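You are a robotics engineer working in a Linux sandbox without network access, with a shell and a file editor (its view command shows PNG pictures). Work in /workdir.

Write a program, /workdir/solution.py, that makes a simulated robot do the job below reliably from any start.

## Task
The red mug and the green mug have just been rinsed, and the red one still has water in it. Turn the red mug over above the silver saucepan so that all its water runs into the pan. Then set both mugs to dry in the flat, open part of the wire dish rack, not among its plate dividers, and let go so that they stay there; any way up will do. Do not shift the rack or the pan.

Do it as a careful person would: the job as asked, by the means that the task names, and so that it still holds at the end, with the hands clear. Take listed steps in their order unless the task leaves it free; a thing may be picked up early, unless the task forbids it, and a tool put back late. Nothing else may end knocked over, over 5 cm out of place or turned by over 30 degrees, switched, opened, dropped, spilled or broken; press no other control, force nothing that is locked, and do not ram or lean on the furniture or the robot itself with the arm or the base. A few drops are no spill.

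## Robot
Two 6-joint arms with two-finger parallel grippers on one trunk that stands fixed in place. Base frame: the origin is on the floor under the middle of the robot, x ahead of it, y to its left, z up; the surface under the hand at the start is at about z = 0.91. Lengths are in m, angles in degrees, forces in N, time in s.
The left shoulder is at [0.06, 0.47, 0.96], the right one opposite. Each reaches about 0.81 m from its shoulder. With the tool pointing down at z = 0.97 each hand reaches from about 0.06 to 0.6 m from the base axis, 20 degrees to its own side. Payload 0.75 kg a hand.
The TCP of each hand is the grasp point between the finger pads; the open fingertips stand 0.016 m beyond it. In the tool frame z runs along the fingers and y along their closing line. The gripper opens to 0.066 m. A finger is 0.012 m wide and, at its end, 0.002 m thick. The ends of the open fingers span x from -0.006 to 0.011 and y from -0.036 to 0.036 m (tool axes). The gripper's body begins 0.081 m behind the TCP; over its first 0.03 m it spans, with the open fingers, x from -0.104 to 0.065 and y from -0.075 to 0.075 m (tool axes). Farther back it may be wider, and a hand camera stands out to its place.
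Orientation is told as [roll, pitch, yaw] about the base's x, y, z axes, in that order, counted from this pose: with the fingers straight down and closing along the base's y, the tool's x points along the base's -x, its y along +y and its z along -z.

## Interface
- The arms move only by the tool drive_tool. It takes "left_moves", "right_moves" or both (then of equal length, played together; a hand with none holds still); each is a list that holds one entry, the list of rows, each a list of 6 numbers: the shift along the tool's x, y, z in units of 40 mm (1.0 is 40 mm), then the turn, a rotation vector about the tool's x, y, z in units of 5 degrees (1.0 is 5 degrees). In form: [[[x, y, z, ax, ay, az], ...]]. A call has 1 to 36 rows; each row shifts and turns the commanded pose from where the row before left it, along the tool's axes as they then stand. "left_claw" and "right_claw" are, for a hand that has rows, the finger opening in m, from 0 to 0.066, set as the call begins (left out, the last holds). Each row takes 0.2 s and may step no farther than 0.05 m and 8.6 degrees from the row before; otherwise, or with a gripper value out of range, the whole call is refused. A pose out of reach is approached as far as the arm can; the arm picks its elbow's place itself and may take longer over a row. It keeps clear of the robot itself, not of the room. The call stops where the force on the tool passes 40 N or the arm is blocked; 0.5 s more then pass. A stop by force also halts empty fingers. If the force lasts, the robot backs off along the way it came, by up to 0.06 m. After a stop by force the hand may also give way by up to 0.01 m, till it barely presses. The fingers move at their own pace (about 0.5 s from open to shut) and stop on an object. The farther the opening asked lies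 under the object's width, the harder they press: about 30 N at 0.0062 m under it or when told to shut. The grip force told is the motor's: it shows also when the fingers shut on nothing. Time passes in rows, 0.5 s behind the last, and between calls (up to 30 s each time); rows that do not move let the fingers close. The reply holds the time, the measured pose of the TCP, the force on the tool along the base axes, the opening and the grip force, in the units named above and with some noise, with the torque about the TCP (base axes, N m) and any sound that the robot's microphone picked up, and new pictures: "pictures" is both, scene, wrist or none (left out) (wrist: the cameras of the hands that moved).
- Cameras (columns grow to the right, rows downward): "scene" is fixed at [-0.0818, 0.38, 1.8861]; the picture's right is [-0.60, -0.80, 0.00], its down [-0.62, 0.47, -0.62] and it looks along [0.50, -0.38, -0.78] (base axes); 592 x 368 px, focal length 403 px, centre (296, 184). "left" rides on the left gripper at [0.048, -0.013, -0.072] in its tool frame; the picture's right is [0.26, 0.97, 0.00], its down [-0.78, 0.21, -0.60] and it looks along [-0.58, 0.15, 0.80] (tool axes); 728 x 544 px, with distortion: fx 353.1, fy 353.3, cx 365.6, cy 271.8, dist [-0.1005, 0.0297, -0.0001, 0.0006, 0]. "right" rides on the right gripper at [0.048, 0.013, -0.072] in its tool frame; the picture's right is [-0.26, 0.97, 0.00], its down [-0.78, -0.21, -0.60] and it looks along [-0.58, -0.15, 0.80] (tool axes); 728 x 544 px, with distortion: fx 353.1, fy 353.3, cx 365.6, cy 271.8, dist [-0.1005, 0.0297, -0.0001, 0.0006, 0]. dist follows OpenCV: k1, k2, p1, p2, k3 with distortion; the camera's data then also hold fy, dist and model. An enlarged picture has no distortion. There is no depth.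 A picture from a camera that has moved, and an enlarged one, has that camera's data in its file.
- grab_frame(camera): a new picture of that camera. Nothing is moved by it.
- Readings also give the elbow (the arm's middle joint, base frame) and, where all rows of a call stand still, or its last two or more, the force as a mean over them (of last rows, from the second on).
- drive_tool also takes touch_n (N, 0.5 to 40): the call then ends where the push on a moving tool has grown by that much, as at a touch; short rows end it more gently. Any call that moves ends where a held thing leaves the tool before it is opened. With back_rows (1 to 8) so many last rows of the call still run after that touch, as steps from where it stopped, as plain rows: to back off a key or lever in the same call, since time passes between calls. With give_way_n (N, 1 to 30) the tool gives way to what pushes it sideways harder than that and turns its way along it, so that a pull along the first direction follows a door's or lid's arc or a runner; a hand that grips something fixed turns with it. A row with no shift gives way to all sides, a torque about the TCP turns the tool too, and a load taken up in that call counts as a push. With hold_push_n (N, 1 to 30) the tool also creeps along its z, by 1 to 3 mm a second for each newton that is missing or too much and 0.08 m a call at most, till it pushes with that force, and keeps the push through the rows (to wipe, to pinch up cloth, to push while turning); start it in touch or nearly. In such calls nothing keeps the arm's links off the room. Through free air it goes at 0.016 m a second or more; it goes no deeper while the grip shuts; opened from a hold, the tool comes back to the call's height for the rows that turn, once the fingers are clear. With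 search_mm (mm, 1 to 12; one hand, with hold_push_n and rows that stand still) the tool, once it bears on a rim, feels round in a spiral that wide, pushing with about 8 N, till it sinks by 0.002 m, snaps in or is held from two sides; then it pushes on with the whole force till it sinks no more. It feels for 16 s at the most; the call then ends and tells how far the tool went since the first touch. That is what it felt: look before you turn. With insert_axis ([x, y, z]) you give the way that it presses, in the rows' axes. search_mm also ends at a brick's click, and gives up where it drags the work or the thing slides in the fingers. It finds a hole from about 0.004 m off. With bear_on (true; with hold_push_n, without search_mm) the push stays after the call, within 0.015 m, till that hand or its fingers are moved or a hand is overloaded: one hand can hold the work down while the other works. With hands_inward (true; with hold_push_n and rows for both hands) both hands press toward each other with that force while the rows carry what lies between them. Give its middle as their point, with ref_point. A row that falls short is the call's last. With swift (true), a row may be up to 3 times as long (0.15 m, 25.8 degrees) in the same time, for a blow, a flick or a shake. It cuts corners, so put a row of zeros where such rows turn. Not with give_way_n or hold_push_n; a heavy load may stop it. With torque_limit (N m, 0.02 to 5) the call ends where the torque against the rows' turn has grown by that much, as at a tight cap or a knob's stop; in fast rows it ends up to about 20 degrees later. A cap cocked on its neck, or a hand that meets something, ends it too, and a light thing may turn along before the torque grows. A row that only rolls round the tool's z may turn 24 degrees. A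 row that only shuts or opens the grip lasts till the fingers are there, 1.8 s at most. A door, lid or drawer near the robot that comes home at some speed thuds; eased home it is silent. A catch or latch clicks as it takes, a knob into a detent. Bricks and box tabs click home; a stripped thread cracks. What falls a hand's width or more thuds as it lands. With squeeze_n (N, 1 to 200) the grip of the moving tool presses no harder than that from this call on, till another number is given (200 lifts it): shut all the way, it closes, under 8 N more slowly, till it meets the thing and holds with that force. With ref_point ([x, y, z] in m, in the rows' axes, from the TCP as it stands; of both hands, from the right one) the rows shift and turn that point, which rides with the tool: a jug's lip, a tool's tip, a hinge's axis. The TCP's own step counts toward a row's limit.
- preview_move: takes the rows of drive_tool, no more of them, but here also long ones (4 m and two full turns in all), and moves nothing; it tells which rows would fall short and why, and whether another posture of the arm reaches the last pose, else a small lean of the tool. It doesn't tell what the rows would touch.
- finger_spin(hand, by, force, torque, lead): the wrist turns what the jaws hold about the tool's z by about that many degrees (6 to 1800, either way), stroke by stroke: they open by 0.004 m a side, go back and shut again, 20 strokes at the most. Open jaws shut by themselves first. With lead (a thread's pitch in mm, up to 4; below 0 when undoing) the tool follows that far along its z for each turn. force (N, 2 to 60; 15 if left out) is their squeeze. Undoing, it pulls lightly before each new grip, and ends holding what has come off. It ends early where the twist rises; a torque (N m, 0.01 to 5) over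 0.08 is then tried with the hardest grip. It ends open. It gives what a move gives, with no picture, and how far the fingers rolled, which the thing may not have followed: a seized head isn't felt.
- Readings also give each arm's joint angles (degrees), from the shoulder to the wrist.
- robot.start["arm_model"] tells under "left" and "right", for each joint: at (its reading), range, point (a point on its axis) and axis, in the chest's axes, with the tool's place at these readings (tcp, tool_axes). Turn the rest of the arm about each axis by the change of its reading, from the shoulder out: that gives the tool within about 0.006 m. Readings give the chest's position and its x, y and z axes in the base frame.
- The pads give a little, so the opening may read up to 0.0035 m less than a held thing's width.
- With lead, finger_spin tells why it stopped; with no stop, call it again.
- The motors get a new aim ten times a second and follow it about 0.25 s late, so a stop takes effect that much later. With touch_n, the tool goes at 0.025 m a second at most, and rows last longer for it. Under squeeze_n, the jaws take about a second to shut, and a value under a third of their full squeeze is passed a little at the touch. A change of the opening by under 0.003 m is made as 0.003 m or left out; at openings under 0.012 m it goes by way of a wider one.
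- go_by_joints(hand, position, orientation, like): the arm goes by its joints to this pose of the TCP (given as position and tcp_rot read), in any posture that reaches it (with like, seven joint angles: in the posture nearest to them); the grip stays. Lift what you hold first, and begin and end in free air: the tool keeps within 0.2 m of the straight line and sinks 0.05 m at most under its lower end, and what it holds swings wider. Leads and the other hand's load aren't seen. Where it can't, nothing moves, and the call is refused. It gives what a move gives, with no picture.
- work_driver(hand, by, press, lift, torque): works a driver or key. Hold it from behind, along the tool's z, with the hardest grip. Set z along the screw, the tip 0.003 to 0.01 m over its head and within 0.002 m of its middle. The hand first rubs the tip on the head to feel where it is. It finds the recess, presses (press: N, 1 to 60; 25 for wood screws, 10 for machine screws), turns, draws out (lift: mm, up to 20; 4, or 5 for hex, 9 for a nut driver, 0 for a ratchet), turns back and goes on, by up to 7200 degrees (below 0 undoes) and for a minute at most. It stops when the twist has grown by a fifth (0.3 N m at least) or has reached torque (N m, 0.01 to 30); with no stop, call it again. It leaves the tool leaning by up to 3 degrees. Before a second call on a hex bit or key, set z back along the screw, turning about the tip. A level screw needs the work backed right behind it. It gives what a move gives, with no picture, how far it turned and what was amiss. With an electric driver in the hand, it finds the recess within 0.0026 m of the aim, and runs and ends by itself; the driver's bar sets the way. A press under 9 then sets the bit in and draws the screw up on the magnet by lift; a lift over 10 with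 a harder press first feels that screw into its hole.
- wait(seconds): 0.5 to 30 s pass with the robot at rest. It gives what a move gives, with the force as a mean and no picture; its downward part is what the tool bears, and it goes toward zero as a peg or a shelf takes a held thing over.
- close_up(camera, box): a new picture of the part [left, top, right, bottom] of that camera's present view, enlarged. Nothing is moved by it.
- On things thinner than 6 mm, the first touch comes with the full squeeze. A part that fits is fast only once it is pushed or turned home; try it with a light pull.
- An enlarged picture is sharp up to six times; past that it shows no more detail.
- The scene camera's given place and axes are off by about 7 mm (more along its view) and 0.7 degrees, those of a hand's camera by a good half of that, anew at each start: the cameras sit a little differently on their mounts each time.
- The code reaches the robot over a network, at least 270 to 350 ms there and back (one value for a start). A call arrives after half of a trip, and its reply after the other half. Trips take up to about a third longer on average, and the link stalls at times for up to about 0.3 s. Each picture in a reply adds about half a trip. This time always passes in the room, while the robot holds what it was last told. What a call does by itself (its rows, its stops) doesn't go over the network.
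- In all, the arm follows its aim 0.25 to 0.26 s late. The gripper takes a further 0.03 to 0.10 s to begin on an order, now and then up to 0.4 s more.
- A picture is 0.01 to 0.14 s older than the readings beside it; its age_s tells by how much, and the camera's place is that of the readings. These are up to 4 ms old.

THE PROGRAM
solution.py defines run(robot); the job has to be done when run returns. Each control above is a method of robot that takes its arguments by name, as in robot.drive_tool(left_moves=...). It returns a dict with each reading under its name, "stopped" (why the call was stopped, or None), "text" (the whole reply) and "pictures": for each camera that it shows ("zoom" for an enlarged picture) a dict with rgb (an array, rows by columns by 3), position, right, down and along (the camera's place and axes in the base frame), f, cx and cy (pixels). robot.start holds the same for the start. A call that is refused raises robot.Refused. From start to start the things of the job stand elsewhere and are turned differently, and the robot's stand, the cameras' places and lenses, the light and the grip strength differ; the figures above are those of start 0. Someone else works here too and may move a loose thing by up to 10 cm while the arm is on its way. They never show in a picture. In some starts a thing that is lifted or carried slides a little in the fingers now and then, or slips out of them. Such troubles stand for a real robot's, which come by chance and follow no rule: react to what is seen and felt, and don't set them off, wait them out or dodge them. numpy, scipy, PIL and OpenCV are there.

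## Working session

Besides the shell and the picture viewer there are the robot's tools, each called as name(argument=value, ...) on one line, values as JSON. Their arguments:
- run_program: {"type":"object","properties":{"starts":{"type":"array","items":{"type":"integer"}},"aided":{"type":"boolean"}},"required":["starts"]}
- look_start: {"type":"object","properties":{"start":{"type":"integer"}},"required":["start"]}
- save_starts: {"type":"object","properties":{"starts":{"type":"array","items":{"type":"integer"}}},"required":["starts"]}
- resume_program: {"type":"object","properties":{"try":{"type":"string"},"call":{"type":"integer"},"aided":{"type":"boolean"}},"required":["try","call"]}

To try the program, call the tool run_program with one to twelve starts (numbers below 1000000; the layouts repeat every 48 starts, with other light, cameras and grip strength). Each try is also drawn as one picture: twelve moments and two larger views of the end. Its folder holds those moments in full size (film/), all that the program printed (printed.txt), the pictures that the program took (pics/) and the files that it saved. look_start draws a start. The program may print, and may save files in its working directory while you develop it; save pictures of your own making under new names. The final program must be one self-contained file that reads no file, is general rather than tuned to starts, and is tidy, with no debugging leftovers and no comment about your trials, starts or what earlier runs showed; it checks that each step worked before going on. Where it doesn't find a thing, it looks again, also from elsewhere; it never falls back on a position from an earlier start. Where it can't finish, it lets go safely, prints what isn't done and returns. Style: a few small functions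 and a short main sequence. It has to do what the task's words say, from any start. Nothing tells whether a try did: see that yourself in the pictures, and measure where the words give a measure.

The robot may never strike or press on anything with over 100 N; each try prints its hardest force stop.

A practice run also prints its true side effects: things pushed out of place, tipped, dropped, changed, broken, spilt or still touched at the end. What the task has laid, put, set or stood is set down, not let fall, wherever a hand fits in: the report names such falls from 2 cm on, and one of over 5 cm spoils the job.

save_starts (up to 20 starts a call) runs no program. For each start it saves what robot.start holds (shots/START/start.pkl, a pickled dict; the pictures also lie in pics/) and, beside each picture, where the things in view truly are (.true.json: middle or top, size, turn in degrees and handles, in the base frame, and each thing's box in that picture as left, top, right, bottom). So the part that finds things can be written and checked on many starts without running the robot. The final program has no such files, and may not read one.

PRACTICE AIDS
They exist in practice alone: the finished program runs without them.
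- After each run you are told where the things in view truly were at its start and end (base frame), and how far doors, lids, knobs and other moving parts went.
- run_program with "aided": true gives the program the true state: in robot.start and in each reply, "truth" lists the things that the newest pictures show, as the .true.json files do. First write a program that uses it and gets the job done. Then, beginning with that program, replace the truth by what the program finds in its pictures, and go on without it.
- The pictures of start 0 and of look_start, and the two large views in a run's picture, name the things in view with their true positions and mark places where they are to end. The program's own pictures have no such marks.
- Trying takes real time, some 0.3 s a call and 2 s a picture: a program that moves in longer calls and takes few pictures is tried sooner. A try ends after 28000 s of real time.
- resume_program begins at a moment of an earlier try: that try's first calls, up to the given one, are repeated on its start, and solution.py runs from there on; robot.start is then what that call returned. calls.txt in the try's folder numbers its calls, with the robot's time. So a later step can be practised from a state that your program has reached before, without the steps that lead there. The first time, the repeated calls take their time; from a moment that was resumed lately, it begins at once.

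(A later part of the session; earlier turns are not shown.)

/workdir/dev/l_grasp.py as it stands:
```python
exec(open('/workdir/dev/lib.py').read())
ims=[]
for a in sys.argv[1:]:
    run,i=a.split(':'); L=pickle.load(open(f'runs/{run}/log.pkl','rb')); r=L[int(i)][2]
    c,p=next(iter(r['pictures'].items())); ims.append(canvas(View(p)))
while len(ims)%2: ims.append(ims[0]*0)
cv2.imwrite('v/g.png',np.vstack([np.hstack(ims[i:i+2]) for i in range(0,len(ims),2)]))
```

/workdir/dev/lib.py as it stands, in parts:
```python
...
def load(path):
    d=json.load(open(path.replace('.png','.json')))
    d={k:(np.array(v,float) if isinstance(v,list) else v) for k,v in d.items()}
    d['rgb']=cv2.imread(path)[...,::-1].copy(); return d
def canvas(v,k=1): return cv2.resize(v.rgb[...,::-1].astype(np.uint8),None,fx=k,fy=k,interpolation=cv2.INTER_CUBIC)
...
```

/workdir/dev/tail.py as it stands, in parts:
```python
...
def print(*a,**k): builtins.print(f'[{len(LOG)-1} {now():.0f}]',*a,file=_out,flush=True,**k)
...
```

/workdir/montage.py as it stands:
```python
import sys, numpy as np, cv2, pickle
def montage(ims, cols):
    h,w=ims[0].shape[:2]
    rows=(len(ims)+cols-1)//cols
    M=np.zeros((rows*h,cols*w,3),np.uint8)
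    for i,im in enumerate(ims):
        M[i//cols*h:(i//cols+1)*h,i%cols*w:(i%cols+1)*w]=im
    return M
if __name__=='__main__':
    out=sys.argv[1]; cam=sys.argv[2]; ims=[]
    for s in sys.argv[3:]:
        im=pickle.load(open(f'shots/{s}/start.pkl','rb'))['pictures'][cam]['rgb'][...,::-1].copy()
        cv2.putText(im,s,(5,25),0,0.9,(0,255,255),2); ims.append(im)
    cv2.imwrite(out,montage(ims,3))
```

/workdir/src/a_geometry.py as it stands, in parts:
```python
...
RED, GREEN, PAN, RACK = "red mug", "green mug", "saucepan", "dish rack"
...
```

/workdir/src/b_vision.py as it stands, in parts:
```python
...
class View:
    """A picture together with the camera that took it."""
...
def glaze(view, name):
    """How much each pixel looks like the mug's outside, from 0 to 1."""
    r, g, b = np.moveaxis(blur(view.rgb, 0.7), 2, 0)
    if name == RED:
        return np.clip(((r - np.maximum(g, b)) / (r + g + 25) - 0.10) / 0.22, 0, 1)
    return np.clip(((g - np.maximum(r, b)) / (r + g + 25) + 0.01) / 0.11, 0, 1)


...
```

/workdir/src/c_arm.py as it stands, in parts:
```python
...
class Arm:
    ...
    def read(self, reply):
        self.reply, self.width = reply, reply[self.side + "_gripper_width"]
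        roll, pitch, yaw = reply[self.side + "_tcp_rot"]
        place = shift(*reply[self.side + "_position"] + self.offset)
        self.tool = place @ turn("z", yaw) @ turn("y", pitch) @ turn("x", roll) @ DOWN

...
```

View /workdir/v/g.png

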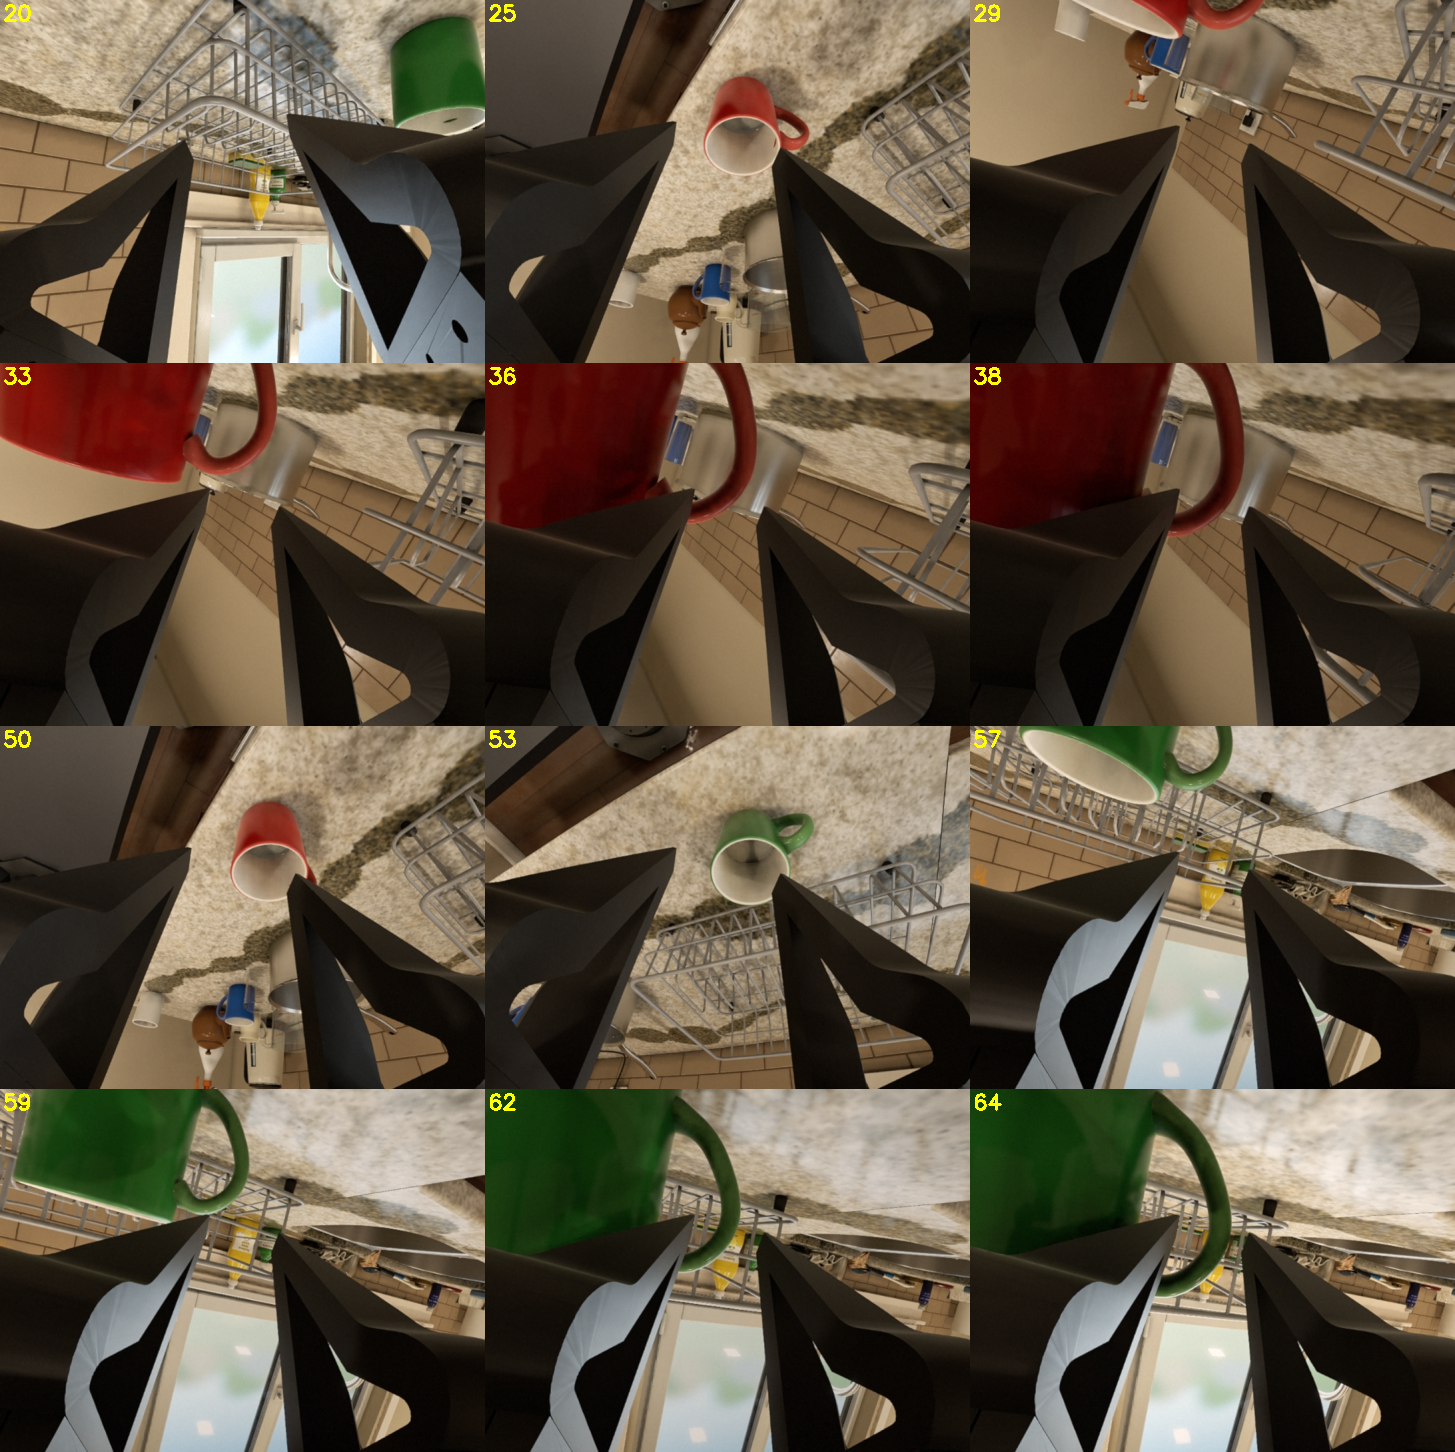

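```bash
cd /workdir && sed -n '/DEEP green/,$p' runs/026_start1041/out.txt | cut -c1-200 | head -24; python3 - <<'E'
exec(open('/workdir/dev/lib.py').read())
L=pickle.load(open('runs/026_start1041/log.pkl','rb'))
for i in range(74,92):
    n,k,r=L[i]
    if n=='drive_tool': print(i,{a:(len(b[0]) if a.endswith('moves') else b) for a,b in k.items()},r['t'],r['left_position'],r['left_tcp_rot'],r['left_wrist_force'],r['left_gripper_width'],r['left_gripper_force'],str(r['stopped'])[:50])
    else: print(i,n,[(o['centre'],o['tilt']) for o in r.get('truth',[]) if o['name']=='mug'][:2])
E
```

```text
[64 176] == DEEP green mug tip(lean 12 t 2.4 r 36.0 z 43.1)
[68 182]   PEEK shut w 0.0053 F 32.6 z -2 tilt 0 [(array([13., 21.,  4.]), 3, 169.0)]
[70 189]   PEEK up w 0.005 F 33.6 z 143 tilt 1 [(array([13., 23.,  2.]), 1, 166.0)]
[73 199]   PEEK later w 0.005 F 32.9 z 146 tilt 1 [(array([13., 24.,  2.]), 2, 165.0)]
[74 199]   grasp slid 10.8 tip(lean 12 t 2.4 r 36.0 z 43.1) tip(lean 11 t 12.1 r 37.3 z 42.4) w 0.005 (0.294 0.287 1.057 h163 t1) T(0.311 0.298 1.057 h165 t0) tilt2 m=(71, 131)
[74 199] == put_down left
[84 217] STOP stopped in row 4 (left hand): the force on the tool passed its limit at 40 N (the readings are from after the stop); the commanded pose is now the measured one []
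[85 220] Setback stopped in row 4 (left hand): the force on the tool passed its limit at 40 N (the readings are from after the stop); the commanded pose is now the measured one
[86 220] locate red mug 0.11 (0.260 -0.054 0.910 h-11 t0) T(0.281 -0.037 0.909 h-13 t0) tilt0 m=(128, 180)
[89 231] locate red mug 0.12 (0.268 -0.053 0.910 h-13 t0) T(0.281 -0.037 0.909 h-13 t0) tilt0 m=(86, 167)
[89 231] plan [ 5.1  4.3  1.9  2.7  1.6  1.5  2.6  4.3 11. ] [-45.45  -0.64  13.19   0.     2.78   0.31  -0.05 -38.45   0.     0.    11.55] 0.04
[92 242]   confirm [10.8  2.9  0.9] (0.276 -0.051 0.911 h-10 t3) m=(109, 177)
[94 245]   confirm [-2.   0.4 -1.6] (0.274 -0.051 0.910 h-13 t3) m=(96, 160)
[96 248]   confirm [-1.4  0.3 -1.3] (0.273 -0.050 0.908 h-13 t3) m=(84, 156)
[96 248] == DEEP red mug tip(lean 13 t 2.6 r -36.0 z 43.4)
[100 253]   PEEK shut w 0.0063 F 33.1 z -4 tilt 3 [(array([12., 15.,  3.]), 0, -13.0)]
[102 260]   PEEK up w 0.0061 F 32.7 z 146 tilt 4 [(array([11., 16.,  2.]), 3, -13.0)]
[105 270]   PEEK later w 0.0061 F 32.9 z 147 tilt 5 [(array([12., 15.,  3.]), 4, -13.0)]
[106 270]   grasp slid 4.4 tip(lean 13 t 2.6 r -36.0 z 43.4) tip(lean 11 t 2.7 r -37.6 z 42.4) w 0.0061 (0.274 -0.047 1.057 h-13 t7) T(0.280 -0.035 1.060 h-13 t0) tilt4 m=(81, 153)
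[106 270] == put_down right
[114 284]   lowered [-0.4  0.3 -1.4] [-3.9  0.8  9.3] [0.6, 4.1, 19.4] (0.272 -0.049 0.907 h-13 t4)
[119 300] locate green mug 0.11 None T(0.318 0.290 1.056 h176 t0) tilt2 m=(29, 174)
[121 300] locate green mug 0.07 None T(0.318 0.290 1.056 h176 t0) tilt2 m=(31, 190)
[122 300] locate green mug 0.07 None T(0.318 0.290 1.056 h176 t0) tilt1 m=(9, 191)
74 grab_frame [([0.3, -0.041, 0.957], 0), ([0.293, 0.303, 1.105], 2)]
75 {'left_moves': 11} 203.6 [0.3453, 0.3105, 0.9946] [0.6, -10.4, -54.9] [5.2, -4.1, 2.9] 0.0042 33.1 None
76 {'left_moves': 2} 204.9 [0.3454, 0.3109, 0.9943] [0.4, -10.5, -54.6] [1.3, -1.1, -4.3] 0.0042 32.6 None
77 {'left_moves': 2} 206.2 [0.3458, 0.3108, 0.9946] [0.2, -10.7, -54.4] [0.8, -1.3, -12.8] 0.0042 33.0 None
78 {'left_moves': 2} 207.5 [0.3462, 0.3105, 0.9984] [0.3, -10.9, -54.3] [0.2, -0.5, -12.8] 0.0042 33.2 None
79 {'left_moves': 3} 209.2 [0.3502, 0.3098, 0.9984] [0.9, -12.0, -54.2] [10.1, -5.8, 2.6] 0.0042 33.2 None
80 {'left_moves': 2} 210.5 [0.3503, 0.3104, 0.9939] [1.2, -12.2, -54.2] [8.3, -4.1, 2.9] 0.0042 33.3 None
81 {'left_moves': 4} 212.2 [0.3467, 0.3107, 0.9833] [1.2, -12.1, -54.6] [2.1, -1.9, 4.6] 0.0042 33.1 None
82 {'left_moves': 3} 213.7 [0.349, 0.3102, 0.9795] [1.5, -12.5, -54.5] [2.6, -1.4, 14.6] 0.0042 33.3 None
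83 {'left_moves': 3} 215.3 [0.3515, 0.3087, 0.9759] [1.6, -13.5, -54.1] [9.1, -4.7, 23.2] 0.0044 33.2 None
84 {'left_moves': 4} 217.1 [0.3517, 0.3083, 0.9756] [1.8, -13.7, -54.3] [-0.5, 0.5, 2.6] 0.0044 33.2 stopped in row 4 (left hand): the force on the too
85 {'left_moves': 11} 220.2 [0.3491, 0.3077, 1.1165] [-0.1, -10.1, -54.4] [-4.9, 3.3, -13.7] 0.0042 32.5 None
86 close_up [([0.3, -0.041, 0.957], 0), ([0.299, 0.291, 1.1], 2)]
87 {'right_moves': 36, 'right_claw': 0.042} 230.1 [0.3496, 0.3077, 1.1196] [0.1, -10.4, -54.3] [2.4, 0.0, -3.5] 0.0042 32.3 None
88 {'right_moves': 2, 'right_claw': 0.042} 231.3 [0.3495, 0.3077, 1.1197] [0.1, -10.4, -54.3] [2.6, 0.6, -3.9] 0.0042 33.1 None
89 grab_frame [([0.3, -0.041, 0.957], 0), ([0.3, 0.291, 1.102], 2)]
90 {'right_moves': 18, 'right_claw': 0.042} 240.9 [0.349, 0.3078, 1.1202] [0.2, -10.5, -54.4] [2.2, -0.1, -2.8] 0.0042 32.8 None
91 {'right_moves': 2} 242.2 [0.349, 0.3078, 1.1203] [0.2, -10.5, -54.4] [2.7, -0.8, -2.7] 0.0042 32.7 None
```

View /workdir/runs/026_start1041/film.png

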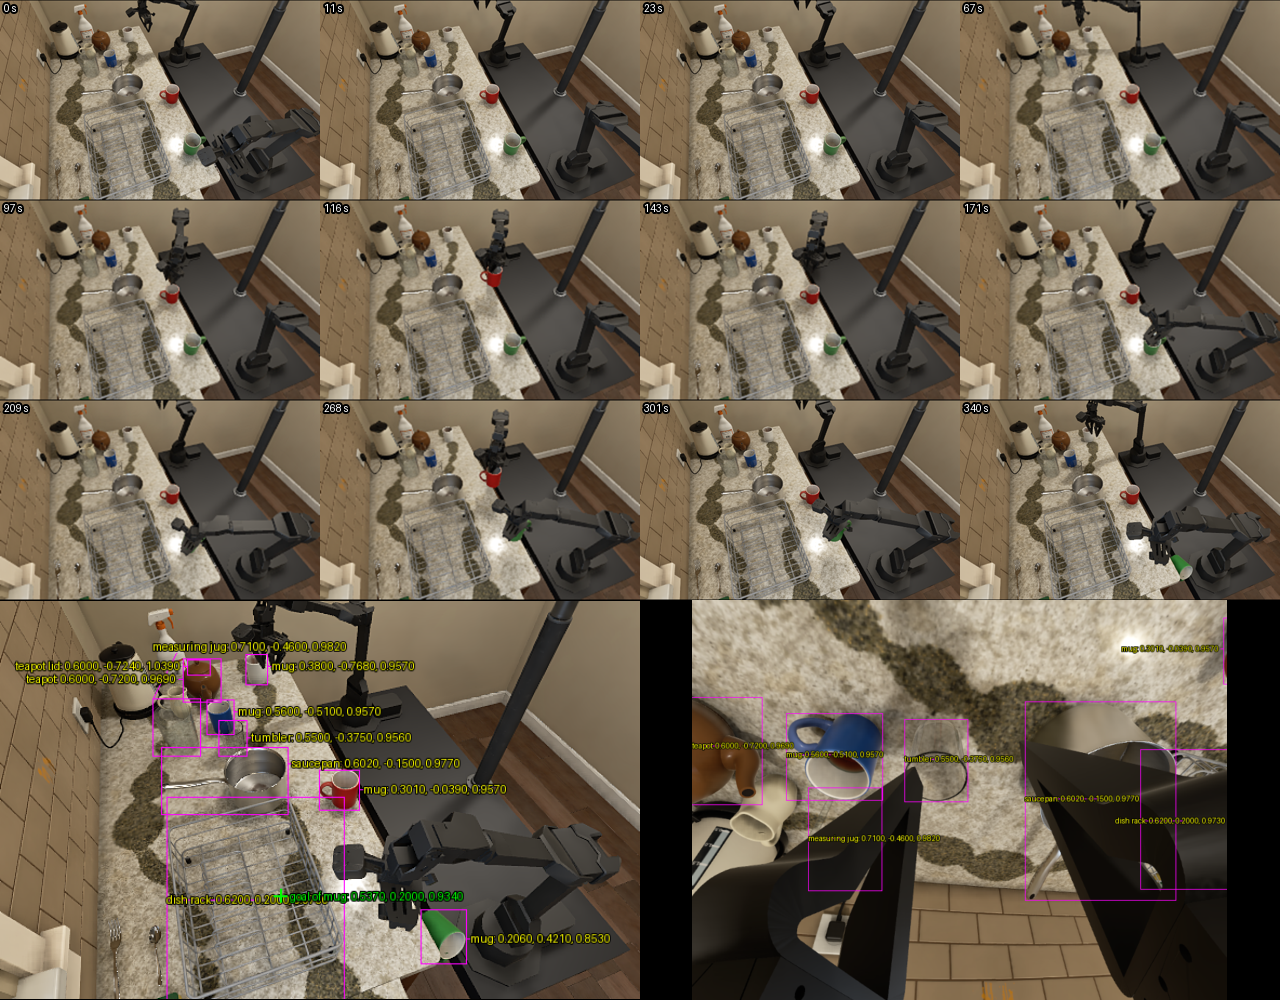

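```bash
cd /workdir && python3 dev/l_grasp.py 025_start1117:118 025_start1117:120 025_start1117:56 025_start1117:51 2>&1 | tail -1; python3 - <<'E'
exec(open('/workdir/dev/lib.py').read())
ims=[]
L=pickle.load(open('runs/025_start1117/log.pkl','rb'))
for i in (10,11,51,56,118,120,125,132):
    c,p=next(iter(L[i][2]['pictures'].items())); v=View(p); im=canvas(v); h,w=im.shape[:2]; k=400/max(h,w); im=cv2.resize(im,None,fx=k,fy=k,interpolation=cv2.INTER_AREA)
    g=cv2.resize((glaze(v,GREEN if i<100 else RED)*255).astype(np.uint8),im.shape[1::-1])
    o=np.zeros((800,400,3),np.uint8); o[:im.shape[0],:im.shape[1]]=im; o[400:400+im.shape[0],:im.shape[1]]=g[...,None]; cv2.putText(o,str(i),(3,20),0,0.7,(0,255,255),2); ims.append(o)
cv2.imwrite('v/g.png',np.vstack([np.hstack(ims[:4]),np.hstack(ims[4:])]))
E
sed -n '50,75p' <(grep -v "^\[.*\] locate \(dish rack\|saucepan\)" runs/025_start1150/out.txt) | cut -c1-200; sed -n '/^\[12[0-9] /,/^\[14[0-9] /p' runs/025_start1110/out.txt | cut -c1-200
```

```text
[118 310] plan [ 0.3  0.1  0.4  2.7  3.9  2.9  2.7 -2.3  1.3] [-53.36   0.92  35.26   0.01  20.     0.14  -0.01 -14.78   0.05  12.    24.55] 2.28
[118 310] plan [ 5.6  5.8  2.7  2.7  3.4 -6.1  2.9 -2.5  1.8] [43.85  0.47 41.87  0.    0.    0.45  0.05 49.46  0.    4.85 14.81] 0.54
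[118 310] plan [ 7.   5.7  1.7  2.6  4.6  3.9  2.7 -2.2  1.5] [-57.72   0.97  24.09   0.01   0.38   0.44   0.01  22.9    0.01   4.21  29.89] 0.43
[118 310] plan [-1.6  2.5  0.6  1.8  6.5  1.8  2.8  1.8 12.8] [  0.38  -0.08 -79.79  -0.38 -30.   -82.18   0.78  42.  ] 1.11
[118 310] plan [0.4 2.3 0.5 1.8 2.  2.3 2.6 1.7 3.4] [  0.41  -0.16 -46.8   -0.1   15.45 -50.78   0.89 -38.55] 0.39
[120 347] == drag right
[123 358]   confirm [-14.2 101.3   1.8] (0.506 -0.200 0.950 h-160 t89) m=(80, 112)
[123 358] Setback: the red mug has been moved
[126 369] locate green mug 0.11 (0.624 0.224 0.934 h23 t0) T(0.637 0.243 0.933 h22 t0) tilt0 m=(100, 173)
[127 369] locate red mug 0.11 (0.462 -0.120 0.949 h-164 t90) T[0.469, -0.16, 0.941] yaw-165.0 tilt89 mine [ 0.459 -0.17   0.941] axis -74 m=(88, 173)
[130 384] locate red mug 0.12 (0.454 -0.097 0.949 h-167 t90) T[0.469, -0.16, 0.941] yaw-165.0 tilt89 mine [ 0.449 -0.147  0.939] axis -77 m=(149, 211)
[130 384] plan [ 1.1  1.1  0.8  2.8  3.8 -6.1  2.9 -2.7  1.8] [-141.19   -0.48  -41.91    0.      4.92    0.      0.02 -143.66    0.01    3.89   16.54] 1.68
[130 384] plan [ 0.4  0.2  0.4  2.6  2.3  0.6  2.6 -2.7  1.6] [ -5.35   0.96 -35.8    0.    18.18   0.1   -0.01 167.63   0.01  10.79  28.19] 2.40
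[130 384] plan [ 9.6  8.2  2.5  2.8  3.7 -6.1  2.9 -2.5  1.8] [40.75  0.93 42.    0.    0.2   0.41  0.04 49.66  0.01  1.13  5.84] 0.54
[130 384] plan [ 9.9  7.3  1.8  2.7  4.4  3.9  2.7 -2.2  1.7] [-54.57   1.    26.06   0.     5.19   0.41   0.01  18.88   0.04   0.23  23.68] 0.51
[130 384] plan [-1.6  2.5  0.7  1.8  6.4  1.6  2.8  1.6 12.1] [  0.38  -0.08 -78.14  -0.04 -30.   100.46  -0.32 -42.  ] 1.09
[130 384] plan [0.4 2.3 0.5 1.8 2.  2.3 2.6 1.8 3.6] [  0.4   -0.17 -40.37  -0.25  15.42 -44.74   0.15 -35.09] 0.41
[132 419] == drag right
[135 429]   confirm [-14.3 101.1   2.1] (0.506 -0.199 0.950 h-160 t89) m=(82, 109)
[135 429] Setback: the red mug has been moved
[138 441] locate green mug 0.11 (0.624 0.225 0.934 h23 t0) T(0.637 0.243 0.933 h22 t0) tilt0 m=(98, 172)
[139 441] locate red mug 0.11 (0.462 -0.120 0.949 h-164 t90) T[0.469, -0.16, 0.941] yaw-165.0 tilt89 mine [ 0.459 -0.17   0.941] axis -74 m=(86, 173)
[142 456] locate red mug 0.12 (0.454 -0.099 0.949 h-167 t90) T[0.469, -0.16, 0.941] yaw-165.0 tilt89 mine [ 0.449 -0.148  0.939] axis -77 m=(148, 211)
[142 456] plan [ 0.7  1.   1.3  2.5  3.7 -6.1  2.9 -2.7  1.8] [-138.77   -0.96  -42.      0.04    5.31    0.01    0.02 -147.06    0.02    9.     29.6 ] 2.09
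[142 456] plan [ 0.5  0.2  0.2  2.7  2.1  0.7  2.6 -2.7  1.8] [ -2.71   0.51 -36.39   0.     2.49   0.1   -0.01 170.     0.04  10.39  25.06] 2.32
[142 456] plan [ 8.8  3.5  2.4  2.7  3.4 -6.2  2.9 -2.5  1.8] [ 45.03   0.74  41.23   0.     0.02   0.42   0.06 -20.87   0.     6.71  18.05] 0.67
[120 310]   confirm [-0.1 -0.  -0.6] (0.419 -0.004 0.907 h-14 t3) m=(69, 144)
[125 321]   grasp slid 5.6 tip(lean 34 t 6.7 r 36.0 z 75.8) tip(lean 32 t 11.6 r 34.1 z 75.9) w 0.0052 (0.408 0.014 1.033 h-22 t6) T(0.403 0.030 1.037 h-16 t0) tilt3 m=(69, 149)
[125 321] plan [1.  0.8 0.9 2.7] [ 0.01 -0.02 14.33  0.    0.66 14.69] 1.13
[129 328] locate dish rack 0.11 (0.707 0.123 0.910 h-87 t0) T(0.705 0.136 0.910 h-87 t0) m=(871, 1035) rack=0.64
[130 328] locate saucepan 0.11 (0.598 -0.296 0.910 h-13 t0) T(0.600 -0.266 0.910 h-14 t0) pan=0.87 at=[ 0.598 -0.296]
[131 328] locate green mug 0.11 (0.633 0.249 0.934 h-118 t0) T(0.632 0.258 0.933 h-119 t0) tilt0 m=(94, 183)
[132 328]   grasp slid 0.6 tip(lean 32 t 11.6 r 34.1 z 75.9) tip(lean 32 t 11.6 r 33.9 z 76.0) w 0.0052 (0.609 0.111 1.074 h8 t15) T(0.599 0.132 1.077 h13 t0) tilt12 m=(66, 142)
[132 328] == put_down left
[136 342] STOP stopped in row 1 (left hand): the force on the tool passed its limit at 40 N (the readings are from after the stop); the commanded pose is now the measured one []
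[142 349]   lowered [-0.8 -0.8 -2.9] [ 1.  -0.7  8.1] [23.1, -12.7, 15.2] (0.613 0.107 0.932 h7 t2)
```

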